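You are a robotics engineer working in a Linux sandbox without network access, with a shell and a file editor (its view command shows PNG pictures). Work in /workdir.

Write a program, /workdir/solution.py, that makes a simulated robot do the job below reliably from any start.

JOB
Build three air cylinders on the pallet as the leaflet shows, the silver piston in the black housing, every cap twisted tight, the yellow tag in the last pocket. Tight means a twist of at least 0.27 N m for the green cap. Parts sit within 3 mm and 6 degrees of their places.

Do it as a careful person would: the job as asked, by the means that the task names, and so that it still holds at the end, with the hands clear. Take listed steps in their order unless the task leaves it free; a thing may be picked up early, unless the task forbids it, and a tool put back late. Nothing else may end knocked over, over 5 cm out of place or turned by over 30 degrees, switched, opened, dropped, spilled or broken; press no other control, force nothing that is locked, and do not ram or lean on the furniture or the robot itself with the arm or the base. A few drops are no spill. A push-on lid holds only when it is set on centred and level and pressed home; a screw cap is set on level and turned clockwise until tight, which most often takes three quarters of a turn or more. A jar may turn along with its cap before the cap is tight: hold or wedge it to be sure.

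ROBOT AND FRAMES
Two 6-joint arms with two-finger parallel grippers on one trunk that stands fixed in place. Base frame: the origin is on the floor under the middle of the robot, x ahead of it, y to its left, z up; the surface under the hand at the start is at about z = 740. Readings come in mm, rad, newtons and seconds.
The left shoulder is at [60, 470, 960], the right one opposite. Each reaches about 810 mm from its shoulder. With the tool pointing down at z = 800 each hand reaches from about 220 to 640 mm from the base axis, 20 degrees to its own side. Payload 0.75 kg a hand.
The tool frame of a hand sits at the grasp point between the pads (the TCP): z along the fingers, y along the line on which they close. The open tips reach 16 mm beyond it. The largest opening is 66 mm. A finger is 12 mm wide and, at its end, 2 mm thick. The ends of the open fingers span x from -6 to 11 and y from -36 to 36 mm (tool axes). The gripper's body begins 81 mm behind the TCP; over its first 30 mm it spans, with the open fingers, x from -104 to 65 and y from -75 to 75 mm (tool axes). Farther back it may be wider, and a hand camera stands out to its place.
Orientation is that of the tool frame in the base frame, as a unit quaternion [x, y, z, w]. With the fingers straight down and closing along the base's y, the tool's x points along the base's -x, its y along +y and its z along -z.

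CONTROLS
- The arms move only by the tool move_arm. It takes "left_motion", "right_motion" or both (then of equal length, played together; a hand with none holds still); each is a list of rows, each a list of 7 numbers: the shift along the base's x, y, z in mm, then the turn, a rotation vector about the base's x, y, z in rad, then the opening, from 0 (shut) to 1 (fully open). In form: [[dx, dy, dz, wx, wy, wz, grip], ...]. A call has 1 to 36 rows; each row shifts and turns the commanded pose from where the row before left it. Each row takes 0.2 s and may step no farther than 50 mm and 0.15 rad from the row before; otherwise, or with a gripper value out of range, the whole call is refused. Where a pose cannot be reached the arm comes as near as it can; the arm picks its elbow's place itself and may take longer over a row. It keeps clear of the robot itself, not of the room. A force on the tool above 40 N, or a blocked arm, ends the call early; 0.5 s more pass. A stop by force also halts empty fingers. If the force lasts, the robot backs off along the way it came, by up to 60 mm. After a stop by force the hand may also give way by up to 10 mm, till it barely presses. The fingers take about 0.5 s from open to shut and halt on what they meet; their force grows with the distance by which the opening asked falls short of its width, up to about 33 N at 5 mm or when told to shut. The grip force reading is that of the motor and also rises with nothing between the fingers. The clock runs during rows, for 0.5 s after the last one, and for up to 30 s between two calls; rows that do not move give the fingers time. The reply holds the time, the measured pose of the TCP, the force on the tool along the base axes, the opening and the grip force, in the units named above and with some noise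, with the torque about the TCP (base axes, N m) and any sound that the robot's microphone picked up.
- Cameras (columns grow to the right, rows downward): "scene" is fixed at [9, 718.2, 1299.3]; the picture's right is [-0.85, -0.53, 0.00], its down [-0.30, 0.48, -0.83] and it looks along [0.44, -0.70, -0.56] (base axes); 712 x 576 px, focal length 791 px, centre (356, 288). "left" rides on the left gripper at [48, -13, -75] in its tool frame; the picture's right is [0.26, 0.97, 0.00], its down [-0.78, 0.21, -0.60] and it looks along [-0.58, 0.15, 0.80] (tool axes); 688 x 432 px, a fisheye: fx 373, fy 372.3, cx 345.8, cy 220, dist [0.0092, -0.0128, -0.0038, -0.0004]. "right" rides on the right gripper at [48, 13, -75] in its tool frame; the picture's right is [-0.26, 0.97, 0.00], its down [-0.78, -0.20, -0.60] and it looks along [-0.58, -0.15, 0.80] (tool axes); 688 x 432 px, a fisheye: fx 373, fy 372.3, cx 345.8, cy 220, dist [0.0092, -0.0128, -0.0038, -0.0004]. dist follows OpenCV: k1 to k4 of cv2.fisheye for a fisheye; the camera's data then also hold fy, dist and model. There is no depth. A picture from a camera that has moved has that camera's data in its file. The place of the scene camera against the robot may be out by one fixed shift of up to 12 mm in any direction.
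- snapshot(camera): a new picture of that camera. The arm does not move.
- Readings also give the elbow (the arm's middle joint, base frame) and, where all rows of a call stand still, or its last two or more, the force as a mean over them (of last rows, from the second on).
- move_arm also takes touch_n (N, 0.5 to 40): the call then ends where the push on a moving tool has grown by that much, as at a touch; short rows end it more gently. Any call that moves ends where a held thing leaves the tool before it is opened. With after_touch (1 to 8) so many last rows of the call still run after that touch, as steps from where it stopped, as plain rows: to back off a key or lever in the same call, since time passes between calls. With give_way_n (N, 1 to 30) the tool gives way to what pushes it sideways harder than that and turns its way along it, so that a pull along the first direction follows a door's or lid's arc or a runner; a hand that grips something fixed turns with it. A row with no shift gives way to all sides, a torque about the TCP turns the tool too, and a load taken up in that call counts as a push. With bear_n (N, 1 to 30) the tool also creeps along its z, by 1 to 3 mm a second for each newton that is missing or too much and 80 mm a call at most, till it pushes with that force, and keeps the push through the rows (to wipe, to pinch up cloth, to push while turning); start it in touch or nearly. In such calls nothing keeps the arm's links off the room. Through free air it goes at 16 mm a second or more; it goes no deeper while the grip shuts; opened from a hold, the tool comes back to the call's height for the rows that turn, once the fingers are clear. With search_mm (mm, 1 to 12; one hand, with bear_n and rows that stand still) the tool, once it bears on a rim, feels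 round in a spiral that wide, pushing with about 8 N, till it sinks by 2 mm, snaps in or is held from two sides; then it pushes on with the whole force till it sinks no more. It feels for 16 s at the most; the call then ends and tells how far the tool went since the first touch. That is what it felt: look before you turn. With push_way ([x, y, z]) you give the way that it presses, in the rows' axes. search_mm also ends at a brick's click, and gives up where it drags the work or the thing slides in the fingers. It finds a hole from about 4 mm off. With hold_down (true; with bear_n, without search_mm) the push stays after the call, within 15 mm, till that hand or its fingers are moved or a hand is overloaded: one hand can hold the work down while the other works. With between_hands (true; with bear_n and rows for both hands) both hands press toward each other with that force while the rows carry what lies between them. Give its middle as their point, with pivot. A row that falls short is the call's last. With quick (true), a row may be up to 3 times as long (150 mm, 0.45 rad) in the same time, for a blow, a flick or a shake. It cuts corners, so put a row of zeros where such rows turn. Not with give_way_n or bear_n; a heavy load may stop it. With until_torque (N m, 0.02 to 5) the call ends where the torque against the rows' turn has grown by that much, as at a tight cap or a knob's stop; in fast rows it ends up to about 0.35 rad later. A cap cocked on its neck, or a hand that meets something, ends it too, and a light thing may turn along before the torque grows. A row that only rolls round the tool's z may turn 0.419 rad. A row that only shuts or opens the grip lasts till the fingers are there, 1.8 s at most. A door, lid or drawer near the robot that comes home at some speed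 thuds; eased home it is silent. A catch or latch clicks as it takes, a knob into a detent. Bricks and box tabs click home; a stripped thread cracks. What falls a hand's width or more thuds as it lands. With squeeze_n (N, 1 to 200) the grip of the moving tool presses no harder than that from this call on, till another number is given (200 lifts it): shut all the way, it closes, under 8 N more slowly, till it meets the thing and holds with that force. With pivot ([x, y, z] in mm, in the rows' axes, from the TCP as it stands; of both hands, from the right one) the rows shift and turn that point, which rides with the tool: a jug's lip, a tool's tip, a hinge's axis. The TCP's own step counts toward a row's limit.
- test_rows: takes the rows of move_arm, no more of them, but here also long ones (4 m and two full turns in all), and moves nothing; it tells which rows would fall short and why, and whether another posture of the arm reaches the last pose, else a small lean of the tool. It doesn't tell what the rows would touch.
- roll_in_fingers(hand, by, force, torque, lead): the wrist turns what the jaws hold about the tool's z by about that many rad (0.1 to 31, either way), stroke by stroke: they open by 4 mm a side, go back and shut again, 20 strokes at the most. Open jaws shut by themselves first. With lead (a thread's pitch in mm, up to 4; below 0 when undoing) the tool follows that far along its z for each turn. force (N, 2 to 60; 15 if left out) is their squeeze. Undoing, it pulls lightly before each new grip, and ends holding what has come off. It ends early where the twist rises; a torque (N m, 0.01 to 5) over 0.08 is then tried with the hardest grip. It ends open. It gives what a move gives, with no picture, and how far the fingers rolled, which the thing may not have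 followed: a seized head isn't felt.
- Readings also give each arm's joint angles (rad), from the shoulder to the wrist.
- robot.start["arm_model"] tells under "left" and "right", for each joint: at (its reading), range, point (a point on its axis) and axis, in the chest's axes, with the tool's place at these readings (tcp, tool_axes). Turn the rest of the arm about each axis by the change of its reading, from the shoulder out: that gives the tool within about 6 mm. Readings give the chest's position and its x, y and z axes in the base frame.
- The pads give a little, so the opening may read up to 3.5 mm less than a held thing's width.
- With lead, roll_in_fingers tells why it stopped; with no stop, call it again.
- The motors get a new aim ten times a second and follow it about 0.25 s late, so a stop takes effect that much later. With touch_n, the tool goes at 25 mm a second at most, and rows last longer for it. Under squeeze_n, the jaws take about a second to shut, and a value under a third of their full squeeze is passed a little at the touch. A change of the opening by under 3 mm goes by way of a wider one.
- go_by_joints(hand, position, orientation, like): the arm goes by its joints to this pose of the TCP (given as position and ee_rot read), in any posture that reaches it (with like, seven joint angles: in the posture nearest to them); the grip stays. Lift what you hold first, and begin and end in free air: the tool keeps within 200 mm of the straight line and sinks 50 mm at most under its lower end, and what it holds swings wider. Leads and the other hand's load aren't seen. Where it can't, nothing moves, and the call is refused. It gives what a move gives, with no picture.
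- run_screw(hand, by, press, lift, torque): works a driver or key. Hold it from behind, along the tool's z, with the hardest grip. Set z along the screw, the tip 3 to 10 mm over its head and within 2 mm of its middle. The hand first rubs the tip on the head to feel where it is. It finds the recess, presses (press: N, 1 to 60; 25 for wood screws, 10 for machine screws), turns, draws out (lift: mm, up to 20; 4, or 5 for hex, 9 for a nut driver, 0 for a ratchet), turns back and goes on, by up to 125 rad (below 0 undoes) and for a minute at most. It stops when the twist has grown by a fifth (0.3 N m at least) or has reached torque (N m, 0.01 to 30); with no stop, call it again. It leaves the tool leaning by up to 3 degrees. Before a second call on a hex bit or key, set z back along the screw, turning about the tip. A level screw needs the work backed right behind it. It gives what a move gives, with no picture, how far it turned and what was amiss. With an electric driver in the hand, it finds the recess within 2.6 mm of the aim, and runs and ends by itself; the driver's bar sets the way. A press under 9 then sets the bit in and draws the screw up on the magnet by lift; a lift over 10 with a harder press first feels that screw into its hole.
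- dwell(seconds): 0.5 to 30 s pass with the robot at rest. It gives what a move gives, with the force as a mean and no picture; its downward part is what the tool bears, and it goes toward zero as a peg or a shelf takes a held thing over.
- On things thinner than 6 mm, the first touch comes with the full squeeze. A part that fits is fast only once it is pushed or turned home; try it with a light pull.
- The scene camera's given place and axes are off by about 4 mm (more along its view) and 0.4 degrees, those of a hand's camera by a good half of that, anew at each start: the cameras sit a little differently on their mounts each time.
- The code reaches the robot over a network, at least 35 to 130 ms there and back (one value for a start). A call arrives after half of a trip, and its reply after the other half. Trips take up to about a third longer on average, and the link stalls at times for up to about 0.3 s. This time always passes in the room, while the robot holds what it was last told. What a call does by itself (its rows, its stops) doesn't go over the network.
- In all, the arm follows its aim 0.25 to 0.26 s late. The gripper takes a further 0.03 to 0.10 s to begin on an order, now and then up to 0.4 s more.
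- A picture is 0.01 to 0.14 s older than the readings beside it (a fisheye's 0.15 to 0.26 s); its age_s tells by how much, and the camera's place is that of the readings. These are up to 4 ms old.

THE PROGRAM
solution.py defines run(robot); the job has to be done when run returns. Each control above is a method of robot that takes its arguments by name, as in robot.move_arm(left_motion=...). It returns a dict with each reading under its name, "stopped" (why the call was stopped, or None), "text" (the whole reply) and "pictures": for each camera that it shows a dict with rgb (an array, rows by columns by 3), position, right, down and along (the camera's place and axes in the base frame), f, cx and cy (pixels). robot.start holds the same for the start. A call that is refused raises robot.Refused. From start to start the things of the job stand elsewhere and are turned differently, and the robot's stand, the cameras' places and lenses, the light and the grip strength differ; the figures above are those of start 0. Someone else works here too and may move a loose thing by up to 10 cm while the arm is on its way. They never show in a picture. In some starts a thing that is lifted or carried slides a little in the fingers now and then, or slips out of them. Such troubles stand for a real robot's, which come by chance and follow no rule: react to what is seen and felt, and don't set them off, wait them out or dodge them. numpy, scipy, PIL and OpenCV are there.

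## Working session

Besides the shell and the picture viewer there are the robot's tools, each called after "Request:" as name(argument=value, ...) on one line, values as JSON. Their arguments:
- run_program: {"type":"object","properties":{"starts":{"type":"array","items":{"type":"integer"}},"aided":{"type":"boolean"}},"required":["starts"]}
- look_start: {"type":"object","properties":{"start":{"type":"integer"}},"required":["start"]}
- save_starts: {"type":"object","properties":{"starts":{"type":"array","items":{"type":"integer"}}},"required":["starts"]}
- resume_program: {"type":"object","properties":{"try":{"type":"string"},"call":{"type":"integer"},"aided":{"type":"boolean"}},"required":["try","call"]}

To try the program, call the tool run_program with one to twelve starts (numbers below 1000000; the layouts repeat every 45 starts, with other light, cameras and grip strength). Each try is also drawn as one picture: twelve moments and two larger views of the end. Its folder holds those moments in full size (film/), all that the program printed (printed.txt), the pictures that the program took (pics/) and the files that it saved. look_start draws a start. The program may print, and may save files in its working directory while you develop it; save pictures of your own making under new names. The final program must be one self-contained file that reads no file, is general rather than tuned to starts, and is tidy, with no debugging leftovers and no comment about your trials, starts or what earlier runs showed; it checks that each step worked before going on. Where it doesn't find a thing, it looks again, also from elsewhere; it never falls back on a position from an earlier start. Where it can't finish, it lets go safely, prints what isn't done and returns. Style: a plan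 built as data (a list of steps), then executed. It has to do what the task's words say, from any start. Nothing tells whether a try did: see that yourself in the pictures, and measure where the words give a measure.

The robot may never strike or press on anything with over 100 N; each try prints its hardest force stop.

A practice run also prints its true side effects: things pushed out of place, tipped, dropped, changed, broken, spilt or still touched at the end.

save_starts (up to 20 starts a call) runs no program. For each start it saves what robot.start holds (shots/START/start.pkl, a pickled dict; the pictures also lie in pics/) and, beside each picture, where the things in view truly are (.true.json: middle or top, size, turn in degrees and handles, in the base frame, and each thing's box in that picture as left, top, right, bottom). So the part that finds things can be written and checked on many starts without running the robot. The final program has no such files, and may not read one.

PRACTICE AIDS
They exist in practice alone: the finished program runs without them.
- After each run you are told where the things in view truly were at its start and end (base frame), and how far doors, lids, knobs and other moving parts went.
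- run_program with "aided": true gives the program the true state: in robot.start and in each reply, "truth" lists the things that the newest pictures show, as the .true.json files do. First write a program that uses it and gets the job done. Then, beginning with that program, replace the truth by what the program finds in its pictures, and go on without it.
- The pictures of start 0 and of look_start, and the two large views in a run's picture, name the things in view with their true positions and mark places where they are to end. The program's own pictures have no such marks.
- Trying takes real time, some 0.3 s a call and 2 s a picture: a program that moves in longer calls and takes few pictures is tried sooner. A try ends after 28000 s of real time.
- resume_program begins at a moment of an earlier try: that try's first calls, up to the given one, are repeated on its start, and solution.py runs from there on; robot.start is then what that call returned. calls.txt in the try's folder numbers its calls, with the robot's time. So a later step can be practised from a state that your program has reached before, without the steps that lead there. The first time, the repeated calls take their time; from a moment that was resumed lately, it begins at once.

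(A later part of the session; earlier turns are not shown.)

```bash
cd /workdir; cat src/a_geometry.py src/b_view.py src/c_arm.py
```

```text
"""Builds three air cylinders and sets the data tag on the pallet, in the leaflet's order.

Lengths are in mm and angles in rad. A pose is a 4 x 4 matrix in the base frame.
"""
import copy
import functools
import itertools
from dataclasses import dataclass, replace

import cv2
import numpy as np
from scipy import ndimage
from scipy.spatial import ConvexHull
from scipy.spatial.transform import Rotation

# ---------------------------------------------------------------------------- geometry

DEG = np.pi / 180
UP = np.array([0.0, 0.0, 1.0])


def turn(vector):
    return Rotation.from_rotvec(np.array(vector, float)).as_matrix()


def turn_of(matrix):
    return Rotation.from_matrix(matrix).as_rotvec()


def rot_y(angle):
    c, s = np.cos(angle), np.sin(angle)
    return np.array([[c, 0, s], [0, 1, 0], [-s, 0, c]])


def rot_z(angle):
    c, s = np.cos(angle), np.sin(angle)
    return np.array([[c, -s, 0], [s, c, 0], [0, 0, 1]])


def pose(position, axes=np.eye(3)):
    result = np.eye(4)
    result[:3, :3], result[:3, 3] = axes, position
    return result


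def inverse(frame):
    return pose(-frame[:3, :3].T @ frame[:3, 3], frame[:3, :3].T)


def carry(frame, points):
    return np.asarray(points, float) @ frame[:3, :3].T + frame[:3, 3]


def nudged(frame, twist):
    """The frame shifted by twist[:3] and turned about its own origin by twist[3:]."""
    return pose(frame[:3, 3] + twist[:3], turn(twist[3:]) @ frame[:3, :3])


def shifted(frame, shift):
    return pose(frame[:3, 3] + shift, frame[:3, :3])


def spun(frame, centre, angle):
    """The frame turned about the vertical through centre."""
    return pose(centre + rot_z(angle) @ (frame[:3, 3] - centre), rot_z(angle) @ frame[:3, :3])


def twist_between(start, end):
    return np.r_[end[:3, 3] - start[:3, 3], turn_of(end[:3, :3] @ start[:3, :3].T)]


def stretch(start, end, step, swing=0.14):
    """Poses along the straight line from start to end, at most step mm and swing rad apart."""
    twist = twist_between(start, end)
    count = int(max(1, np.ceil(norm(twist[:3]) / step), np.ceil(norm(twist[3:]) / swing)))
    return [nudged(start, twist * k / count) for k in range(1, count + 1)]


def norm(vectors):
    return np.linalg.norm(vectors, axis=-1)


def unit(vectors):
    return vectors / np.maximum(norm(vectors), 1e-9)[..., None]


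def wrap(angle, period=2 * np.pi):
    return (angle + period / 2) % period - period / 2


def tilt_of(frame):
    return np.arccos(np.clip(frame[2, 2], -1, 1))


def yaw_of(frame):
    return np.arctan2(frame[1, 0], frame[0, 0])


def tool_axes(heading, lean):
    """Fingers down and closing level, their tips leaning forward along the heading."""
    return rot_z(heading) @ rot_y(-lean) @ np.diag([-1.0, 1.0, -1.0])


def heading_and_lean(tool):
    heading = np.arctan2(-tool[0, 1], tool[1, 1])
    return heading, np.arctan2(tool[:3, 2] @ rot_z(heading)[:, 0], -tool[2, 2])


class Setback(Exception):
    """A step did not work out and may be tried again."""


def persist(action, tries):
    """Calls the action with the number of the try till it works."""
    for attempt in range(tries):
        try:
            return action(attempt)
        except Setback as reason:
            dev.log(dev.n(), 'RETRY', reason)  #DBG
            if attempt == tries - 1:
                raise
            print(f"{reason}; trying again")


# ---------------------------------------------------------------------------- pictures

class View:
    """A picture with the pose of its camera, and the pixels that the fingers leave free."""

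    def __init__(self, picture):
        self.rgb = np.asarray(picture["rgb"])
        axes = np.array([picture["right"], picture["down"], picture["along"]], float).T
        self.camera = pose(picture["position"], Rotation.from_matrix(axes).as_matrix())
        self.focal = np.array([picture["f"], picture.get("fy", picture["f"])])
        self.centre = np.array([picture["cx"], picture["cy"]])
        self.dist = picture.get("dist")
        self.free = np.ones(self.rgb.shape[:2], bool)
        self.screens = []  # blocks that hide what is behind them
        smooth = cv2.GaussianBlur(self.rgb.astype(np.float32), (0, 0), 0.7)
        self.colour = smooth / np.percentile(smooth.mean(2), 75)

    @property
    def eye(self):
        return self.camera[:3, 3]

    def slopes(self):
        """The change of colour from column to column and from row to row, against the brightness there."""
        return [np.float32(np.gradient(self.colour, axis=axis) / (norm(self.colour) + 0.2)[..., None]) for axis in (1, 0)]

    def bend(self, angle):
        return 1 + angle ** 2 * np.polyval(self.dist[::-1], angle ** 2)

    def project(self, points):
        local = (np.asarray(points, float) - self.eye) @ self.camera[:3, :3]
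        if self.dist is None:
            return local[..., :2] / local[..., 2:] * self.focal + self.centre
        radius = norm(local[..., :2]) + 1e-9
        angle = np.minimum(np.arctan2(radius, local[..., 2]), 1.3)
        return local[..., :2] * (angle * self.bend(angle) / radius)[..., None] * self.focal + self.centre

    def rays(self, pixels):
        flat = (np.asarray(pixels, float) - self.centre) / self.focal
        depth = np.ones(flat.shape[:-1])
        if self.dist is not None:
            angle = radius = norm(flat) + 1e-9
            for _ in range(6):
                angle = radius / self.bend(angle)
            depth = radius / np.tan(angle)
        return unit(np.concatenate([flat, depth[..., None]], -1)) @ self.camera[:3, :3].T

    def on_level(self, pixels, height):
        rays = self.rays(pixels)
        return self.eye + rays * ((height - self.eye[2]) / np.minimum(rays[..., 2], -1e-3))[..., None]

    def shows(self, pixels, border=4):
        rows, columns = self.free.shape
        u, v = np.clip(pixels[..., 0], 0, columns - 1), np.clip(pixels[..., 1], 0, rows - 1)
        inside = (u >= border) & (u < columns - border) & (v >= border) & (v < rows - border)
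        return inside & self.free[v.astype(int), u.astype(int)]

    def sees(self, points):
        seen, rays = self.shows(self.project(points)), points - self.eye
        for block in self.screens:
            level = self.eye + rays * ((block.top - self.eye[2]) / np.minimum(rays[:, 2:], -1e-3))
            seen &= (points[:, 2] > block.top - 2) | (block.aside(level) > 0)
        return seen

    def hide(self, corners, margin=0):
        """Marks the pixels behind the convex body with these corners as hidden."""
        share = np.linspace(0, 1, 7)[:, None, None, None]
        points = (corners[:, None] * share + corners[None] * (1 - share)).reshape(-1, 3)
        hull = cv2.convexHull(np.round(self.project(points)).astype(np.int32))
        hidden = np.zeros(self.free.shape, np.uint8)
        cv2.fillConvexPoly(hidden, hull, 1)
        cv2.polylines(hidden, [hull], True, 1, 2 * margin + 1)
        self.free = self.free & (hidden == 0)

    def drift(self, point, shifts):
        """By how many pixels things near the point move with each of the shifts."""
        return (self.project(point + shifts) - self.project(point))[:, None]

    def pixels_per_mm(self, point):
        return self.focal[0] / norm(point - self.eye)


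def sample(image, pixels):
    """The image's values at these pixels, interpolated."""
    flat = pixels.reshape(-1, 2).astype(np.float32)
    grid = np.pad(flat, ((0, -len(flat) % 1000), (0, 0))).reshape(-1, 1000, 2)
    values = cv2.remap(image, grid, None, cv2.INTER_LINEAR, borderMode=cv2.BORDER_REPLICATE)
    return values.reshape(-1, *image.shape[2:])[:len(flat)].reshape(pixels.shape[:-1] + image.shape[2:])


# An outline is an array of edge points. Each has its place, its direction along the edge, a direction
# across the edge and the change of colour that way, which is zero where it may be any.

GRAIN, TINT_GRAIN = 0.035, 0.01  # the change of light, and of tint, from pixel to pixel on a plain surface
ANY, LIGHT = np.zeros(3), unit(np.ones(3))
RED, GREEN = unit(np.array([1, -0.5, -0.5])), unit(np.array([-0.5, 1, -0.5]))
YELLOW, BRONZE = unit(np.array([0.5, 0.5, -1])), unit(np.array([1, 0, -1.0]))


def circle(radius, height, change, centre=(0, 0), count=48):
    """A level circle, with this change of colour from its inside to its outside."""
    angle = np.linspace(0, 2 * np.pi, count, endpoint=False)
    outward = np.stack([np.cos(angle), np.sin(angle), 0 * angle], 1)
    return np.stack([radius * outward + [*centre, height], np.cross(UP, outward), outward,
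                     np.tile(change, (count, 1))], 1)


def line(start, end, across, change, count):
    start, end = np.array(start, float), np.array(end, float)
    places = start + np.linspace(0.1, 0.9, count)[:, None] * (end - start)
    return np.stack([places, *(np.tile(row, (count, 1)) for row in (unit(end - start), across, change))], 1)


def drum(eye, radius, low, high, change, count=48):
    """The silhouette of an upright cylinder as it is seen from the eye."""
    pieces = []
    for height, way in ((low, -1), (high, 1)):
        rim = circle(radius, height, change, count=count)
        wall_shows = rim[:, 2] @ eye > radius
        rim[:, 2, 2] = way
        pieces.append(rim[wall_shows != (way * (eye[2] - height) > 0)])
    if norm(eye[:2]) > 1.5 * radius:
        for side in (1, -1):
            outward = rot_z(np.arctan2(eye[1], eye[0]) + side * np.arccos(radius / norm(eye[:2])))[:, 0]
            pieces.append(line(radius * outward + low * UP, radius * outward + high * UP, outward, change,
                               int(1 + (high - low) * count / radius / 12)))
    return np.concatenate(pieces)


def crosses(eye, outline, radius, low, high):
    """Which of the outline's lines of sight run through this upright cylinder, before or behind their point."""
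    rays = outline[:, 0] - eye
    ends = np.sort((np.array([low, high]) - eye[2]) / (rays[:, 2:] + 1e-9), 1)
    nearest = np.clip(-(rays[:, :2] @ eye[:2]) / (norm(rays[:, :2]) ** 2 + 1e-9), ends[:, 0], ends[:, 1])
    return norm(eye[:2] + nearest[:, None] * rays[:, :2]) < radius


def projected_outline(view, outline, frame):
    """Places, pixels, pixel normals and changes of colour of the outline's points that the view shows."""
    places = carry(frame, outline[:, 0])
    pixels = view.project(places)
    along = view.project(places + 0.1 * outline[:, 1] @ frame[:3, :3].T) - pixels
    across = view.project(places + 0.1 * outline[:, 2] @ frame[:3, :3].T) - pixels
    normals = unit(along[:, ::-1] * [1, -1])
    normals *= np.sign(np.sum(normals * across, 1))[:, None]
    shown = view.sees(places)
    return places[shown], pixels[shown], normals[shown], outline[shown, 3]


def edge_strength(slope, changes):
    return np.where(changes.any(-1), np.sum(slope * changes, -1), norm(slope))


def nearest_edges(view, pixels, normals, changes, reach):
    """Offset along each normal, and contrast, of the best edge within reach pixels."""
    steps = np.arange(-np.ceil(reach) - 1, np.ceil(reach) + 1.1, 0.5)
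    lanes = pixels[:, None] + normals[:, None] * steps[:, None]
    aside = normals[:, None, ::-1] * [1, -1]
    profile = sum(sample(view.colour, lanes + k * aside) for k in (-1, 0, 1)) / 3
    slope = edge_strength(profile[:, 2:] - profile[:, :-2], changes[:, None])
    before, at, after, steps = slope[:, :-2], slope[:, 1:-1], slope[:, 2:], steps[2:-2]
    peaks = np.where((at >= before) & (at >= after), at, 0) / (norm(profile[:, 2:-2]) + 0.2)
    peaks *= view.shows(lanes[:, 2:-2], 1)
    best = np.argmax(np.sqrt(np.maximum(peaks, 0)) * (1 - 0.4 * (steps / reach) ** 2), 1)
    before, at, after, contrast = (a[np.arange(len(best)), best] for a in (before, at, after, peaks))
    return steps[best] + 0.25 * (before - after) / np.minimum(before - 2 * at + after, -1e-6), contrast


@dataclass
class Fit:
    frame: np.ndarray
    covariance: np.ndarray
    matched: int = 0
    shown: int = 0

    @property
    def share(self):
        return self.matched / max(self.shown, 1)


def spread(*deviations):
    return np.diag(np.square(deviations, dtype=float))


def fit_outline(views, outline_at, expected, covariance, reaches, start=None, faint=0.015, noise=0.8):
    """The pose near the expected one at which the outline lies on the edges of the views.

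    outline_at gives the outline as it is seen from a point of the thing's own frame.
    """
    fit = Fit(expected if start is None else start, covariance)
    prior = np.linalg.inv(covariance)
    for reach in reaches:
        slopes, misses, shown = [np.zeros((0, 6))], [np.zeros(0)], 0
        for view in views:
            outline = outline_at(carry(inverse(fit.frame), view.eye))
            places, pixels, normals, changes = projected_outline(view, outline, fit.frame)
            if len(places):
                offset, strength = nearest_edges(view, pixels, normals, changes, reach)
                slope = np.stack([np.sum((view.project(places + 0.01 * axis) - pixels) * normals, 1)
                                  for axis in np.eye(3)], 1) / 0.01
                slopes.append(np.c_[slope, np.cross(places - fit.frame[:3, 3], slope)][strength > faint])
                misses.append(offset[strength > faint])
                shown += len(places)
        slopes, misses = np.concatenate(slopes), np.concatenate(misses)
        step, so_far = np.zeros(6), twist_between(expected, fit.frame)
        for width in np.array([3, 2, 1.4, 1, 1]) * max(0.5, reach / 6):
            weights = 1 / (1 + ((misses - slopes @ step) / width) ** 2) ** 2 / (noise * max(1, reach / 3)) ** 2
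            information = (slopes.T * weights) @ slopes + prior
            step = np.linalg.solve(information, (slopes.T * weights) @ misses - prior @ so_far)
        matched = int(np.sum(abs(misses - slopes @ step) < 0.8))
        fit = Fit(nudged(fit.frame, step), np.linalg.inv(information), matched, shown)
    return fit


def outline_scores(view, outline_at, frame, shifts):
    """For each shift of the frame, how well the view's edges run along the outline (1 at best, 0 by chance).

    Edges that all run one way count for little. Also gives the share of the outline that the view shows.
    """
    outline = outline_at(carry(inverse(frame), view.eye))
    _, pixels, normals, changes = projected_outline(view, outline, frame)
    if not len(pixels):
        return np.zeros(len(shifts)), 0.0
    pixels = np.float32(pixels) + np.float32(view.drift(frame[:3, 3], shifts))
    known, (u, v) = changes.any(1), np.float32(normals.T)
    changes = np.float32(np.where(known[:, None], changes, LIGHT))
    by_u, by_v = (np.einsum("spc,pc->sp", sample(image, pixels), changes) for image in view.slopes)
    across, along = by_u * u + by_v * v, by_u * v - by_v * u
    grain = np.float32(np.maximum(GRAIN * abs(changes @ LIGHT), TINT_GRAIN))
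    scores = np.where(known, across * abs(across), across ** 2 - along ** 2) / (across ** 2 + along ** 2 + grain ** 2)
    uu, vv, uv = (scores @ weights / len(u) for weights in (u * u, v * v, u * v))
< truncated 31 characters >um(uu * vv - uv ** 2, 0)) * (uu + vv > 0), len(u) / len(outline)


@dataclass(frozen=True)
class Colour:
    """Ranges of the logs of red and of blue over green, and of the brightness against the table's."""
    red: tuple = (-9, 9)
    blue: tuple = (-9, 9)
    light: tuple = (0, 9)

    def covers(self, colours):
        tints = np.log((colours + 0.02) / (colours[..., 1:2] + 0.02))
        values = np.stack([tints[..., 0], tints[..., 2], colours.mean(-1)], -1)
        low, high = np.transpose([self.red, self.blue, self.light])
        return np.all((values > low) & (values < high), -1)

# ---------------------------------------------------------------------------- the arms

UPPER_ARM, FOREARM, HAND, ELBOW_OFFSET = 305.85, 300.0, 199.8, 0.196
JOINT_LOW = np.array([-3.0, -1.75, 0.42, -2.9, 0.2, -2.95])
JOINT_HIGH = np.array([3.0, 1.21, 3.0, 2.9, 2.15, 2.95])
EASY_LOW, EASY_HIGH = np.array([-2.0, -1.2, 1.0, -2.0, 0.7, -2.2]), np.array([2.0, 1.0, 2.8, 2.0, 1.9, 2.2])
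EASY_SCALE = np.array([0.4, 0.2, 0.15, 0.4, 0.15, 0.4])
SHOULDER, ELBOW, WRIST = 1, 2, [3, 4]
# How far each joint trails its command and sags under it, in all postures and for each mm of reach.
PLAY, PLAY_PER_MM = np.array([1.0, 1.7, 6.3, 3.7, 4.5, 2.0]) / 1000, np.array([0, 2.5e-5, 0, 0, 0, 0])
SAG, SAG_PER_MM = np.array([0, 0, 0.010, 0, 0, 0]), np.array([0, 4e-5, 0, 0, 0, 0])
# A dying shake that frees the elbow's and the wrist's joints and leaves them near their command.
SHAKE = np.outer([-30, 20, -14, 9, -5, 0], [0, 0, -0.75, 0.65, 1, 0]) / 1000
MAX_OPENING = 66.0
TIP = np.array([3.6, 0.0, 16.5])

# One finger, from its pad outward: the corners of its body and the lines of its silhouette.
FINGER_BODY = np.array([[8.6, 0, 16.6], [8.6, 2.3, 16.6], [-1.4, -0.3, 16.6], [-1.4, 2.3, 16.6],
                        [17, 0, -25], [16, 18, -20], [-16, 0, -25], [-16, 18, -20]])
FINGER_ROOT = np.array([[15, 0, -24], [16, 18, -22], [-16, 0, -22], [-16, 18, -22], [22, 3, -38], [23, 30, -36],
                        [-24, 0, -58], [-24, 30, -58], [25, 0, -58], [25, 30, -58]])
FINGER_LINES = [([5.22, -0.24, 16.55], [-1.18, -0.26, 16.55], [0, -1, 1], LIGHT, 8),
                ([-1.18, -0.26, 16.55], [-15.9, 3.78, -24.45], [-0.3, -1, 0], LIGHT, 20),
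                ([8.44, 2.22, 16.55], [15.83, 17.14, -19.45], [1, 0.5, 1], LIGHT, 20)]


def on_both_fingers(points, opening):
    return [(np.asarray(points) + [0, opening / 2, 0]) * [1, side, 1] for side in (1, -1)]


def finger_outline(opening):
    outline = np.concatenate([line(*edge) for edge in FINGER_LINES])
    outline[:, 0, 1] += opening / 2
    mirrored = outline.copy()
    mirrored[:, :3, 1] *= -1
    return np.concatenate([outline, mirrored])


class Arm:
    """One arm: its kinematics, its readings and moves that allow for the friction in its joints."""

    def __init__(self, robot, name):
        self.robot, self.name = robot, name
        self.side = 1 if name == "left" else -1
        self.shoulder = np.add(robot.start["chest position"], robot.start["arm_model"][name]["point"][1])
        self.errors = np.zeros(12)
        self.take_reading(robot.start)
        self.mount = inverse(self.read) @ View(robot.start["pictures"][name]).camera
        self.command = self.aim(self.backward(self.read))
        self.grip = min(1.0, self.opening / MAX_OPENING)

    def take_reading(self, reply):
        self.read = pose(reply[self.name + "_position"], Rotation.from_quat(reply[self.name + "_ee_rot"]).as_matrix())
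        self.joints = np.delete(reply[self.name + "_joint angles"], 2)
        self.opening = reply[self.name + "_grip_width"]
        self.force = np.array(reply[self.name + "_force"])
        self.moment = np.array(reply[self.name + "_moment"])

    def forward(self, joints):
        base = rot_z(-self.side * joints[0])
        forearm = base @ rot_y(joints[1] + joints[2])
        wrist = self.shoulder + UPPER_ARM * base @ rot_y(joints[1] + ELBOW_OFFSET)[:, 2] + FOREARM * forearm[:, 2]
        axes = forearm @ rot_z(-self.side * joints[3]) @ rot_y(joints[4]) @ rot_z(-self.side * joints[5])
        return pose(wrist + HAND * axes[:, 2], axes)

    def backward(self, tool):
        """The joints, elbow up, that bring the tool nearest to this pose."""
        wrist = tool[:3, 3] - HAND * tool[:3, 2] - self.shoulder
        bend = np.arccos(np.clip((wrist @ wrist - UPPER_ARM ** 2 - FOREARM ** 2) / (2 * UPPER_ARM * FOREARM), -1, 1))
        swing = np.arctan2(wrist[1], wrist[0])
        raised = np.arctan2(norm(wrist[:2]), wrist[2]) - np.arctan2(FOREARM * np.sin(bend),
                                                                    UPPER_ARM + FOREARM * np.cos(bend))
        rest = (rot_z(swing) @ rot_y(raised + bend)).T @ tool[:3, :3]
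        return np.array([-self.side * swing, raised - ELBOW_OFFSET, bend + ELBOW_OFFSET,
                         -self.side * np.arctan2(rest[1, 2], rest[0, 2]), np.arccos(np.clip(rest[2, 2], -1, 1)),
                         -self.side * np.arctan2(rest[2, 1], -rest[2, 0])])

    def correction(self, joints, errors=None):
        """What turns a read pose into the true one, given the errors of the joints and of the shoulder's seat."""
        errors = self.errors if errors is None else errors
        seat = nudged(pose(self.shoulder), errors[6:]) @ pose(-self.shoulder)
        return seat @ self.forward(joints + errors[:6]) @ inverse(self.forward(joints))

    @property
    def tool(self):
        return self.correction(self.joints) @ self.read

    def as_read(self, tool):
        read = tool
        for _ in range(3):
            read = inverse(self.correction(self.backward(read))) @ tool
        return read

    def strain(self, tool):
        """A cost that grows as the pose stretches the arm out or brings its joints near their ends."""
        joints = self.backward(tool) - self.errors[:6]
        if np.any(joints < JOINT_LOW) or np.any(joints > JOINT_HIGH):
            return np.inf
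        return np.sum((np.maximum(np.maximum(EASY_LOW - joints, joints - EASY_HIGH), 0) / EASY_SCALE) ** 2)

    def bearing(self, point):
        return np.arctan2(point[1] - self.shoulder[1], point[0] - self.shoulder[0])

    def aim(self, joints, way=0.0):
        """The command that brings the arm to these joints, each coming this way (-1 to 1)."""
        reach = norm((self.forward(joints)[:3, 3] - self.shoulder)[:2])
        return self.forward(joints + (PLAY + PLAY_PER_MM * reach) * way - SAG - SAG_PER_MM * reach)

    def send(self, commands, rest=0):
        """Moves the commanded pose through these poses. Returns why it stopped, if it did."""
        rows = []
        for command in commands:
            for passed in stretch(self.command, command, 48.0):
                rows.append([*map(float, twist_between(self.command, passed)), self.grip])
                self.command = passed
        rows += [[0.0] * 6 + [self.grip]] * rest
        for first in range(0, len(rows), 36):
            reply = self.robot.move_arm(**{self.name + "_motion": rows[first:first + 36]})
            for arm in (self, self.other):
                arm.take_reading(reply)
                if reply["stopped"]:
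                    arm.command = arm.aim(arm.backward(arm.read))
            if reply["stopped"]:
                return reply["stopped"]
        return None

    def course(self, path):
        """Commands that lead the joints along the path, first taking up their play wherever they turn round."""
        commands, joints, way = [], self.backward(self.read), None
        for wanted in path:
            before, way = way, np.clip((wanted - joints) / (0.004 if way is None else 0.002), -1, 1)
            if before is None or abs(way - before)[SHOULDER] > 1:
                commands.append(self.aim(joints, way))
            commands.append(self.aim(wanted, way))
            joints = wanted
        return commands

    def drive(self, commands, joints, rest=0, trust=0.6):
        """Sends commands that should end at these joints, and learns from where they really end."""
        stopped = self.send(commands, rest)
        if stopped:
            raise Setback(f"the {self.name} arm was stopped: {stopped}")
        self.command = nudged(self.command, trust * twist_between(self.forward(joints), self.read))

    def joints_along(self, tools, step):
        corners = [self.read] + [self.as_read(tool) for tool in tools]
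        return [self.backward(passed) for start, end in zip(corners, corners[1:])
                for passed in stretch(start, end, step)]

    def move(self, *tools, step=40.0, rest=0, trust=0.6):
        """Goes along straight lines by these true poses, and eases into the last."""
        path = self.joints_along(tools, step)
        before = path[-2] if len(path) > 1 else self.backward(self.read)
        if abs(path[-1] - before).max() > 0.03:
            path.insert(-1, 0.3 * before + 0.7 * path[-1])
        self.drive(self.course(path), path[-1], rest, trust)

    def swing(self, start, end):
        """Joints along the way on which all of them turn evenly, a row apart."""
        frames = [self.forward(joints) for joints in np.linspace(start, end, 9)]
        steps = np.array([twist_between(*pair) for pair in zip(frames, frames[1:])])
        count = 8 * max(norm(steps[:, :3]).max() / 44, norm(steps[:, 3:]).max() / 0.135)
        return list(np.linspace(start, end, int(count) + 2)[1:])

    def follow(self, path, rest=0):
        """Goes along these joints, and eases into the last."""
        before = path[-2] if len(path) > 1 else self.backward(self.read)
        if abs(path[-1] - before).max() > 0.03:
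            path = path[:-1] + [0.3 * before + 0.7 * path[-1], path[-1]]
        self.drive(self.course(path), path[-1], rest)

    def place_of(self, joints, point):
        return carry(self.correction(joints) @ self.forward(joints), point)

    def solve(self, point, target, free):
        """The joints that bring this point of the tool to the target when only the free ones move."""
        joints = self.backward(self.read)
        for _ in range(3):
            place = self.place_of(joints, point)
            slopes = np.stack([self.place_of(joints + 1e-4 * axis, point) - place for axis in np.eye(6)[free]], 1)
            joints[free] += 1e-4 * np.linalg.lstsq(slopes, target - place, rcond=None)[0]
        return joints

    def hover(self, tool, height):
        """The pose from which the shoulder alone brings the tool down by about this height."""
        joints = self.backward(tool)
        joints[SHOULDER] -= height / norm((tool[:3, 3] - self.shoulder)[:2])
        return self.forward(joints)

    def line_up(self, point, target, tolerance, by=SHOULDER, tries=7):
        """Sets the wrist so that the shoulder alone will bring this point of the tool down on the target.

        By the elbow, the point is brought right to the target.
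        """
        for _ in range(tries):
            joints = self.backward(self.read)
            change = (self.solve(point, target, [by, *WRIST]) - joints) * (SHAKE[0] != 0)
            astray = abs(change) * [0, 0, 2 * HAND, HAND, HAND, 0] > tolerance
            if not astray.any() or (by == ELBOW and norm(self.place_of(joints, point) - target) < tolerance):
                return True
            joints += change * astray
            self.drive([self.aim(joints + shake * astray) for shake in SHAKE], joints, trust=0.5)
        return False

    def sink(self, point, height, step=4.0):
        """The joints along which the shoulder alone brings this point of the tool to that height."""
        start, end = self.backward(self.read), self.backward(self.read)
        place = self.place_of(start, point)
        for _ in range(3):
            end[SHOULDER] += (self.place_of(end, point)[2] - height) / norm((place - self.shoulder)[:2])
        return list(np.linspace(start, end, int(np.ceil(abs(place[2] - height) / step)) + 1)[1:])

    def relax(self):
        """Takes the push off the joints, so that none creeps on later."""
        self.send([self.aim(self.backward(self.read))])

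    def want_opening(self, opening):
        self.grip = float(np.clip(opening / MAX_OPENING, 0, 1))

    def set_opening(self, opening):
        self.want_opening(opening)
        self.send([], rest=1)

    def raised(self, tool, height):
        """The pose lifted till the whole hand is above this height, and drawn in if the arm is too short for that."""
        tool = shifted(tool, UP * max(0, height - carry(tool, hand_points(self.side, 66))[:, 2].min()))
        for _ in range(30):
            if self.backward(tool)[ELBOW] > 0.6:
                break
            tool = shifted(tool, -5 * rot_z(self.bearing(tool[:3, 3] - HAND * tool[:3, 2]))[:, 0])
        return tool

    def route(self, goal, height, bow):
        """Joints on the way up to the height, across in a bow toward the robot, and down to the goal."""
        goal = self.as_read(goal)
        start, end = self.raised(self.read, height), self.raised(goal, height)
        swing = self.swing(self.backward(start), self.backward(end))
        bows = bow * np.sin(np.linspace(0, np.pi, len(swing) + 1)[1:])
        legs = (stretch(self.read, start, 35),
                [self.raised(shifted(self.forward(joints), [-back, 0, 0]), height) for joints, back in zip(swing, bows)],
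                stretch(end, goal, 35))
        return [[self.backward(passed) for passed in leg] for leg in legs]

    def look(self):
        """A picture by the hand's camera, with the readings that place it."""
        view = View(self.robot.snapshot(camera=self.name)["pictures"][self.name])
        view.arm, view.joints, view.read, view.opening = self, self.joints, self.read, self.opening
        self.place(view)
        self.hide_fingers(view)
        return view

    def place(self, view):
        view.camera = self.correction(view.joints) @ view.read @ self.mount

    def hide_fingers(self, view):
        view.free = np.ones_like(view.free)
        for body in on_both_fingers(FINGER_BODY, view.opening) + on_both_fingers(FINGER_ROOT, view.opening):
            view.hide(carry(view.camera @ inverse(self.mount), body), margin=4)

    def find_fingers(self, views):
        """Works out how the camera truly sits on the hand from the open fingers in its pictures."""
        view = copy.copy(views[0])
        view.camera, view.free = self.mount, np.ones_like(view.free)
        view.colour = np.max([other.colour for other in views], axis=0)
        fit = fit_outline([view], lambda eye: finger_outline(view.opening), np.eye(4),
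                          spread(3, 3, 3, 0.003, 0.003, 0.003), (30, 20, 12, 7, 4, 3), faint=0.12)
        if fit.share < 0.6:
            raise Setback(f"the {self.name} fingers do not show clearly")
        self.mount = inverse(fit.frame) @ self.mount
        for view in views:
            self.place(view)
            self.hide_fingers(view)
```

```bash
cd /workdir; cat src/d_pallet.py src/e_parts.py src/f_room.py
```

```text
# ---------------------------------------------------------------------------- the pallet

TABLE, PALLET_TOP, POCKET_DEPTH = 740.0, 775.0, 4.0
POCKET_RADIUS, POCKET_X, POCKET_Y = 20.68, 59.42, 35.03
LABEL_Y, LABEL_HALF = -47.95, (25.1, 6.6)

# The leaflet's pockets, as seen from the pallet's label.
POCKETS = {"back left": (-POCKET_X, POCKET_Y), "back right": (POCKET_X, POCKET_Y),
           "front right": (POCKET_X, -POCKET_Y), "front left": (-POCKET_X, -POCKET_Y)}


def pallet_outline(pockets, label=True):
    x, y = LABEL_HALF
    edges = [circle(POCKET_RADIUS, 0, LIGHT, POCKETS[name], 40) for name in pockets]
    for side in (1, -1) if label else ():
        edges.append(line([-x, LABEL_Y + side * y, 0.7], [x, LABEL_Y + side * y, 0.7], [0, -side, 0], LIGHT, 14))
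        edges.append(line([side * x, LABEL_Y - y, 0.7], [side * x, LABEL_Y + y, 0.7], [-side, 0, 0], LIGHT, 5))
    return np.concatenate(edges)


class Calibration:
    """A Kalman filter that learns both arms' errors and the pallet's pose from views of the pallet.

    An arm has lasting errors in its joints and seat, and passing ones that change with its posture.
    """

    LASTING = np.r_[np.array([1.0, 0.6, 0.6, 2.5, 1.0, 4.0]) * DEG, 2.0, 2.0, 3.0, [0.3 * DEG] * 3]
    PASSING = np.array([0.05, 0.06, 0.09, 0.15, 0.15, 0.15]) * DEG
    ONE_VIEW = spread(0.15, 0.15, 0.15, 0.001, 0.001, 0.001)

    def __init__(self, arms):
        self.arms = arms
        self.slots = {arm.name: 3 + 18 * k + np.arange(18) for k, arm in enumerate(arms)}
        self.joints = {arm.name: arm.joints for arm in arms}
        self.state = np.zeros(39)
        self.covariance = spread(1, 1, 1, *self.LASTING, *self.PASSING, *self.LASTING, *self.PASSING)

    @property
    def pallet(self):
        return pose([*self.state[:2], PALLET_TOP], rot_z(self.state[2]))

    def set_pallet(self, frame, shift, swing):
        self.state[:3] = frame[0, 3], frame[1, 3], yaw_of(frame)
        self.covariance[:3], self.covariance[:, :3] = 0, 0
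        self.loosen_pallet(shift, swing)

    def loosen_pallet(self, shift, swing):
        self.covariance[:3, :3] += spread(shift, shift, swing)

    def errors(self, arm, state):
        own = state[self.slots[arm.name]]
        return np.r_[own[:6] + own[12:], own[6:12]]

    def follow(self, view):
        """Lets the passing errors fade by how far the joints have gone since the arm's last view."""
        arm = view.arm
        slots = self.slots[arm.name][12:]
        kept = np.ones(39)
        kept[slots] = np.exp(-abs(view.joints - self.joints[arm.name]) / 0.6)
        self.joints[arm.name] = view.joints
        self.state *= kept
        self.covariance *= np.outer(kept, kept)
        self.covariance[slots, slots] += self.PASSING ** 2 * (1 - kept[slots] ** 2)
        arm.errors = self.errors(arm, self.state)
        arm.place(view)

    def forget_passing(self, views):
        """Places these views anew by the lasting errors alone."""
        for arm in self.arms:
            slots = self.slots[arm.name][12:]
            self.state[slots], self.covariance[slots], self.covariance[:, slots] = 0, 0, 0
            self.covariance[slots, slots] = self.PASSING ** 2
            arm.errors = self.errors(arm, self.state)
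        for view in views:
            view.arm.place(view)

    def seen_pallet(self, view, state):
        """Where the pallet would show in the view if this state were the true one."""
        truly = view.arm.correction(view.joints, self.errors(view.arm, state))
        return view.arm.correction(view.joints) @ inverse(truly) @ pose([*state[:2], PALLET_TOP], rot_z(state[2]))

    def doubt(self, view):
        """How the pallet's pose in the view depends on the state, and how uncertain it is."""
        slopes = np.stack([twist_between(self.pallet, self.seen_pallet(view, self.state + 1e-5 * axis)) / 1e-5
                           for axis in np.eye(39)], 1)
        lever = np.eye(6)
        lever[:3, 3:] = np.cross(np.eye(3), self.pallet[:3, 3] - view.read[:3, 3]).T
        return slopes, slopes @ self.covariance @ slopes.T + lever @ self.ONE_VIEW @ lever.T

    def learn(self, view, outline, start=None, least=30):
        """Fits the pallet in the view and takes the result in. Returns the fit, or None if it is poor."""
        slopes, doubt = self.doubt(view)
        blur = np.sqrt(np.trace(doubt[:3, :3])) * view.pixels_per_mm(self.pallet[:3, 3])
        reaches = [reach for reach in (14, 9, 6) if reach < 4 * blur and (start is None or reach < 10)] + [4, 3, 2.5]
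        fit = fit_outline([view], lambda eye: outline, self.pallet, doubt, reaches, start=start)
        if fit.matched < least or fit.share < 0.5:
            return None
        gain = self.covariance @ slopes.T @ np.linalg.inv(doubt)
        state = self.state
        for _ in range(3):
            state = self.state + gain @ (twist_between(self.seen_pallet(view, state), fit.frame)
                                         + slopes @ (state - self.state))
        self.state = state
        self.covariance -= gain @ (doubt - fit.covariance) @ gain.T
        for arm in self.arms:
            arm.errors = self.errors(arm, self.state)
        view.arm.place(view)
        return fit


# The table as a map, with a cell every 1.5 mm.
CELL, MAP_CORNER = 1.5, np.array([150.0, -420.0])
MAP = MAP_CORNER + CELL * np.stack(np.meshgrid(np.arange(380), np.arange(620), indexing="ij"), -1)


def mapped(view, image, height):
    """The view's image laid on the map at this height, and the cells that it shows from near enough."""
    places = np.dstack([MAP, np.zeros(MAP.shape[:2]) + height])
    pixels = view.project(places)
    return sample(image, pixels), view.shows(pixels) & (norm(places - view.eye) < 2 * (view.eye[2] - height) + 40)


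def pocket_map(view):
    """For each cell, from 0 to 1: how much it looks like the middle of a pocket, a ring round a plain floor."""
    grey, shown = mapped(view, np.log(view.colour.mean(2) + 0.05), PALLET_TOP)
    slope = np.dstack(np.gradient(grey)) * shown[..., None]
    around = CELL * np.stack(np.mgrid[-16:17, -16:17], -1)
    ring, floor = np.exp(-(norm(around) - POCKET_RADIUS) ** 2), 1.0 * (norm(around) < 14)
    rough = cv2.filter2D(norm(slope), -1, floor / floor.sum())
    slope /= (norm(slope) + 0.02)[..., None]
    rim = sum(cv2.filter2D(slope[..., k], -1, unit(around)[..., k] * ring / ring.sum()) for k in (0, 1))
    return np.clip(rim / 0.3 - 1, 0, 1) * np.clip(2 - rough / 0.02, 0, 1)


def spot_pallet(views, blur, expected=None):
    """How many pockets fit the views at best, and the pallet's pose for that, up to half a turn."""
    pockets = 0
    for view in views:
        away = CELL * np.minimum(cv2.distanceTransform(np.uint8(pocket_map(view) < 0.3), cv2.DIST_L2, 5), 50)
        pockets = pockets + np.exp(-(away / blur) ** 2)
    pockets = np.sqrt(pockets)
    yaws, scales, near = np.arange(0, 180, 3) * DEG, [1.0], True
    if expected is not None:
        yaws, scales = yaw_of(expected) + np.arange(-14, 15, 2) * DEG, np.arange(0.91, 1.1, 0.03)
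        near = norm(MAP - expected[:2, 3]) < 50
    best = 0.0, None
    for yaw, scale in itertools.product(yaws, scales):
        steps = np.round(np.array(list(POCKETS.values())) @ rot_z(yaw)[:2, :2].T * scale / CELL).astype(int)
        score = near * sum(np.roll(pockets, -step, (0, 1)) for step in steps)
        if score.max() > best[0]:
            seen = np.r_[MAP[score == score.max()][0], PALLET_TOP]
            best = score.max(), pose(views[0].eye + (seen - views[0].eye) / scale, rot_z(yaw))
    return best


def print_on_label(views, pallet):
    """How strongly the views are patterned where this pose puts the pallet's label."""
    patch = np.mgrid[-22:22.1, LABEL_Y - 5:LABEL_Y + 5.1, 0.7:1].reshape(3, -1).T
    contrasts = []
    for view in views:
        pixels = view.project(carry(pallet, patch))
        if view.shows(pixels).mean() > 0.7:
            grey = sample(view.colour, pixels[view.shows(pixels)]).mean(1)
            contrasts.append(grey.std() / grey.mean())
    return np.median(contrasts) if contrasts else 0.1

# ---------------------------------------------------------------------------- the parts
# A part's frame has its origin in the middle of its foot and its z along its axis.

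RADIUS, HOUSING_HEIGHT, TUBE_HEIGHT, CAP_HEIGHT, CAP_PLATE = 19.9, 25.0, 23.0, 8.0, 3.6
CYLINDER_HEIGHT, THIRD = 28.8, 120 * DEG
PROUD = 4.0  # how much higher a cap stands on the housing's rim than in its seat
COIL_RADIUS, COIL_PITCH, WIRE_RADIUS = 6.75, 3.9, 0.62
REDDISH, GREENISH = Colour(red=(0.6, 9)), Colour(red=(-9, -0.22), blue=(-9, -0.1))
YELLOWISH, BRONZED = Colour(red=(-0.1, 0.35), blue=(-9, -0.6)), Colour(red=(0.08, 0.9), blue=(-1.6, -0.06))
BLACK, GREY = Colour(red=(-0.45, 0.2), light=(0, 0.33)), Colour((-0.28, 0.05), (-0.08, 0.26), (0.3, 9))
TEAL = Colour((-0.7, -0.3), (0.04, 0.35), (0.3, 0.8))


def housing_outline(eye, bore, shine, contrast):
    """The rim's inner edge, the tube's top and, if it stands out, the silhouette."""
    edges = [circle(16.9, HOUSING_HEIGHT, shine), circle(12.35, TUBE_HEIGHT, -shine, count=36),
             circle(bore, TUBE_HEIGHT, shine, count=36)] if eye[2] > HOUSING_HEIGHT + 0.4 * norm(eye[:2]) else []
    return np.concatenate(edges + [drum(eye, RADIUS, 0, HOUSING_HEIGHT, contrast, 60 if contrast.any() else 30)])


def piston_outline(eye, radius, contrast):
    """The silhouette; on a piston that hardly stands out, also the seal, the rod's end and its hole."""
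    head, rod = drum(eye, radius, 0, 3, contrast, 30), drum(eye, 3.6, 3, 21, contrast, 16)
    if contrast.any():
        return np.concatenate([head[~crosses(eye, head, 4.1, 3, 21)], rod[~crosses(eye, rod, radius + 0.5, 0, 3)]])
    if eye[2] < 3:
        rod = rod[~crosses(eye, rod, radius + 0.5, 0, 3)]
    else:
        head = head[~crosses(eye, head, 4.1, 3, 21)]
    seal = np.concatenate([circle(radius, 0.8, LIGHT, count=70), circle(radius, 2.2, LIGHT, count=70)])
    faces = seal[:, 2] @ unit(eye) > 0.45
    seal[:, 2] = np.sign(seal[:, 0, 2:] - 1.5) * UP
    return np.concatenate([head, rod, seal[faces]] + [circle(1.5, 21, LIGHT, count=24)] * int(unit(eye)[2] > 0.5))


@functools.lru_cache(None)
def spring_wire():
    """Points of the wire, and its direction there: four turns between two closed ends."""
    turns = np.linspace(-1, 5, 270)
    wire = np.stack([COIL_RADIUS * np.cos(2 * np.pi * turns), COIL_RADIUS * np.sin(2 * np.pi * turns),
                     0.7 + COIL_PITCH * np.clip(turns, 0, 4)], 1)
    return wire, unit(np.gradient(wire, axis=0))


def spring_outline(eye):
    """The edges of the wire where no other turn covers them, or the silhouette from where it is too fine to see."""
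    if norm(eye) > 195:
        return drum(eye, 7.2, 0.5, 16.5, -BRONZE, 30)
    whole = spring_wire()[0]
    wire, along = (rows[::2] for rows in spring_wire())
    across = unit(np.cross(along, eye - wire))
    edges = np.concatenate([np.stack([wire + WIRE_RADIUS * side * across, along, side * across, 0 * wire - BRONZE], 1)
                            for side in (1, -1)])
    nearest = (unit(edges[:, 0] + 0.5 * edges[:, 2] - eye) @ unit(whole - eye).T).max(1)
    return edges[np.arccos(np.minimum(nearest, 1)) * norm(eye - whole.mean(0)) > WIRE_RADIUS + 0.35]


def cap_outline(eye, top=CAP_HEIGHT):
    return drum(eye, RADIUS - 0.1, top - CAP_PLATE, top, -GREEN, 72)


def cylinder_outline(eye):
    return cap_outline(eye, CYLINDER_HEIGHT)


def tag_outline(eye):
    rings = [circle(radius + 0.65 * side, 18, side * YELLOW, count=24) for radius in (9.7, 13.7) for side in (1, -1)]
    return np.concatenate([drum(eye, RADIUS, 0, 18, -YELLOW, 60)] + rings * int(eye[2] > 40))


def ring(radius, height, count=16):
    return circle(radius, height, ANY, count=count)[:, 0]


@dataclass(frozen=True, eq=False)
class Kind:
    """A kind of part."""
    name: str
    colour: Colour
    skin: np.ndarray  # points at which it shows that colour
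    outline: callable
    profile: tuple  # radius and height of the rims on which it can rest
    grip_depth: float  # how far under its top the tips take it
    mouth: float = 0.0  # how high over the pallet its foot is as it enters its place,
    seat: float = -POCKET_DEPTH  # and once it is in
    drop: float = 0.0  # how far above its seat the fingers have to let it go
    lying_tilt: float = None
    rights_itself: float = 0.0  # from up to this tilt
    lying_grips: tuple = ()  # how it can be taken when it lies: how far from its foot, how wide and how far askew
    phases: int = 1  # in how many turns about its axis it looks different
    least_score: float = 0.4
    crown: np.ndarray = None  # the points that still show once it is inside a housing

    @property
    def height(self):
        return self.profile[-1][1]

    @property
    def radius(self):
        return max(radius for radius, _ in self.profile)

    @property
    def width(self):
        return 2 * self.profile[-1][0]

    def middle(self, frame):
        return carry(frame, UP * self.height / 2)

    def depth_under(self, axes):
        """How far the part reaches below its origin when it is turned this way."""
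        return max(radius * norm(axes[2, :2]) - height * axes[2, 2] for radius, height in self.profile)

    def resting(self, axes, place, level):
        """The part's frame when it rests on the level with its middle over the place."""
        return pose([*(place[:2] - axes[:2, 2] * self.height / 2), level + self.depth_under(axes)], axes)

    def off_upright(self, axes):
        """The tilt from standing; a part that lies level can stand on either end."""
        tilt = tilt_of(axes)
        return min(tilt, np.pi - tilt) if self.lying_tilt == 90 * DEG else tilt

    @property
    def spins(self):
        return [rot_z(2 * np.pi * k / self.phases) for k in range(self.phases)]

    def attitudes(self):
        """The ways in which it may stand or lie."""
        spins = self.spins
        if self.lying_tilt is None:
            return spins
        headings = np.arange(0, 180 if self.lying_tilt == 90 * DEG else 360, 15) * DEG
        return spins + [rot_z(heading) @ rot_y(self.lying_tilt) @ spin for heading in headings for spin in spins]


def housing(name, colour, bore, shine, contrast):
    outline = functools.partial(housing_outline, bore=bore, shine=shine, contrast=contrast)
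    return Kind(name, colour, ring(18.4, 24), outline, ((RADIUS, 0), (RADIUS, HOUSING_HEIGHT)), grip_depth=11)


def piston(name, colour, radius, contrast, least_score):
    outline = functools.partial(piston_outline, radius=radius, contrast=contrast)
    return Kind(name, colour, np.r_[ring(radius - 2, 3, 8), ring(1, 10, 4), ring(1, 16, 4)], outline,
                ((radius, 0), (radius, 3), (3.6, 21)), grip_depth=7, mouth=19, seat=-1, drop=10,
                lying_tilt=np.pi / 2 + np.arctan2(radius - 3.6, 18), rights_itself=30 * DEG,
                lying_grips=((13.5, 7.2, 0), (1.5, 2 * radius, 0), (10.5, 21.5, 90 * DEG)), least_score=least_score,
                crown=ring(2.4, 21))


RED_HOUSING = housing("red housing", REDDISH, 10.5, np.array([1.0, 0, 0]), -RED)
BLACK_HOUSING = housing("black housing", BLACK, 8.5, LIGHT, LIGHT)
SILVER_HOUSING = housing("silver housing", GREY, 10.5, LIGHT, ANY)
BLACK_PISTON = piston("black piston", BLACK, 9.5, LIGHT, least_score=0.4)
SILVER_PISTON = piston("silver piston", GREY, 7.5, ANY, least_score=0.22)
SPRING = Kind("spring", BRONZED, spring_wire()[0][::9], spring_outline, ((7.5, 0), (7.5, 17)), grip_depth=6,
              mouth=20, seat=2.5, drop=10, lying_tilt=90 * DEG, rights_itself=21 * DEG, lying_grips=((8.5, 15, 0), (8.5, 17, 90 * DEG)),
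              phases=6, least_score=0.1, crown=ring(COIL_RADIUS, 16.4))
CAP = Kind("green cap", GREENISH, ring(9, CAP_HEIGHT), cap_outline,
           ((16.4, 0), (RADIUS, CAP_HEIGHT - CAP_PLATE), (RADIUS, CAP_HEIGHT)), grip_depth=3.8, mouth=21, seat=16.8)
TAG = Kind("yellow tag", YELLOWISH, ring(17, 18), tag_outline, ((RADIUS, 0), (RADIUS, 18)), grip_depth=8,
           least_score=0.25)
CYLINDER = Kind("cylinder", GREENISH, ring(9, CYLINDER_HEIGHT), cylinder_outline,
                ((RADIUS, 0), (RADIUS, CYLINDER_HEIGHT)), grip_depth=12.5, rights_itself=42 * DEG)
POCKET = Kind("pocket", Colour(), ring(10, 0), lambda eye: circle(POCKET_RADIUS, 0, LIGHT, count=80),
              ((POCKET_RADIUS, 0),), grip_depth=0, seat=0)


@dataclass(eq=False)
class Part:
    kind: Kind
    frame: np.ndarray
    level: float
    score: float = 1.0

    @property
    def middle(self):
        return self.kind.middle(self.frame)

    @property
    def upright(self):
        return tilt_of(self.frame) < 30 * DEG


def refit(view, kind, frame, shift, lift, tilt, reaches=(4, 3, 2.5)):
    """Fits the part's outline near this frame, from which it may be off by about so much."""
    covariance, axis = spread(shift, shift, lift, tilt, tilt, 0.12 * norm(frame[:2, 2]) + 0.001), frame[:3, 2]
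    covariance[3:, 3:] += np.outer(axis, axis) * 0.4 ** 2 * (kind.phases > 1)
    return fit_outline([view], kind.outline, frame, covariance, reaches)


def turn_of_marks(view, frame, radius, height, half_width):
    """The yaw, up to a third of a turn, of three light marks on this circle of the frame, and how clear they are."""
    angles = np.arange(360) * DEG
    centre = carry(frame, UP * height)
    level = np.stack([np.cos(angles), np.sin(angles), -(frame[0, 2] * np.cos(angles) + frame[1, 2] * np.sin(angles))], 1)
    pixels = view.project(centre + radius * level)
    light, shown = np.log(sample(view.colour, pixels)[:, 0] + 0.05), 1.0 * view.shows(pixels)

    def mean_about(half):
        total, count = (ndimage.uniform_filter1d(row, 2 * half + 1, mode="wrap") for row in (light * shown, shown))
        return total / np.maximum(count, 1e-3)

    clear = (shown * (mean_about(half_width) - mean_about(3 * half_width))).reshape(3, 120).sum(0)
    return angles[np.argmax(clear)], clear.max()


def best_frame(views, kind, frames, reach):
    """Of these frames, each shifted by up to reach mm, the one that the views bear out best, and its score."""
    step = max(reach / 16, 1.2 / max(view.pixels_per_mm(frames[0][:3, 3]) for view in views))
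    ticks = step * np.arange(-np.ceil(reach / step), np.ceil(reach / step) + 1)
    shifts = np.array([(x, y, 0) for x in ticks for y in ticks])
    best = -1.0, frames[0]
    for frame in frames:
        total, weight = 0, 0.3
        for view in views:
            scores, share = outline_scores(view, kind.outline, frame, shifts)
            skin = carry(frame, kind.skin)
            pixels = view.project(skin[view.sees(skin)]) + view.drift(frame[:3, 3], shifts)
            if pixels.size:
                scores *= np.minimum(kind.colour.covers(sample(view.colour, pixels)).mean(1) / 0.8, 1)
            if len(views) > 1:
                scores = cv2.blur(cv2.dilate(scores.reshape(len(ticks), -1), np.ones((4, 4))), (2, 2)).ravel()
            total, weight = total + scores * share ** 2, weight + share ** 2
        if total.max() / weight > best[0]:
            best = total.max() / weight, shifted(frame, shifts[np.argmax(total)])
    return best


def locate(view, kind, frame, reach, lift, tilt, heights=(0,)):
    """Seeks the part within reach of this frame, at these heights over it. Returns its score and its fit."""
    frames = [shifted(frame, height * UP) @ pose([0, 0, 0], spin) for height in heights for spin in kind.spins]
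    score, found = best_frame([view], kind, frames, reach)
    return score, refit(view, kind, found if score > 0.1 else frame, 1.0, lift, tilt, (6, 4, 3, 2.5))

# ---------------------------------------------------------------------------- room to move

def box_corners(x, y, z):
    return np.array(list(itertools.product(x, y, z)), float)


def along_edges(corners, step):
    """Points along the edges of the convex body with these corners."""
    edges = {tuple(sorted(pair)) for face in ConvexHull(corners).simplices for pair in itertools.combinations(face, 2)}
    return np.concatenate([np.linspace(corners[a], corners[b], int(2 + norm(corners[a] - corners[b]) / step))
                           for a, b in edges])


@functools.lru_cache(None)
def hand_points(side, opening):
    """Points on the fingers, their seats, the rail, the motor, both cameras and the wrist, in the tool's frame."""
    seat = box_corners((-20, 20), (0, 28), (-78, -58))
    fingers = [along_edges(body, step) for part, step in ((FINGER_BODY, 4), (FINGER_ROOT, 10), (seat, 16))
               for body in on_both_fingers(part, opening)]
    rail = np.r_[box_corners((-18, 18), (-75, 75), (-101, -78)), box_corners((-33, 33), (-30, 30), (-101, -78))]
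    bodies = [rail, box_corners((-60, 15), (-16, 16), (-137, -100)), box_corners((-110, -58), (-25, 25), (-142, -100)),
              box_corners((30, 65), (-24 * side, -2 * side), (-96, -73)), box_corners((-35, 35), (-35, 35), (-230, -140))]
    return np.unique(np.concatenate(fingers + [along_edges(body, 16) for body in bodies]).round(1), axis=0)


@dataclass
class Block:
    """Something that stands in the way: an upright box with rounded corners, or a cylinder."""
    centre: np.ndarray
    top: float
    radius: float = 0.0
    half: tuple = (0.0, 0.0)
    yaw: float = 0.0

    @property
    def row(self):
        return [*self.centre[:2], *self.half, self.yaw, self.radius, self.top]

    def aside(self, points):
        """How far each point lies beside it."""
        return beside(points, *self.row[:-1])


def beside(points, x, y, half_x, half_y, yaw, radius):
    local = (points[..., 0] - x + 1j * (points[..., 1] - y)) * np.exp(-1j * yaw)
    along, across = abs(local.real) - half_x, abs(local.imag) - half_y
    return np.hypot(np.maximum(along, 0), np.maximum(across, 0)) + np.minimum(np.maximum(along, across), 0) - radius


def distances(points, blocks):
    """The distance of each point from each of the blocks, which are given as rows."""
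    aside, above = beside(points[:, None], *blocks.T[:-1]), points[:, 2:] - blocks[:, -1]
    return np.hypot(np.maximum(aside, 0), np.maximum(above, 0)) + np.minimum(np.maximum(aside, above), 0)
```

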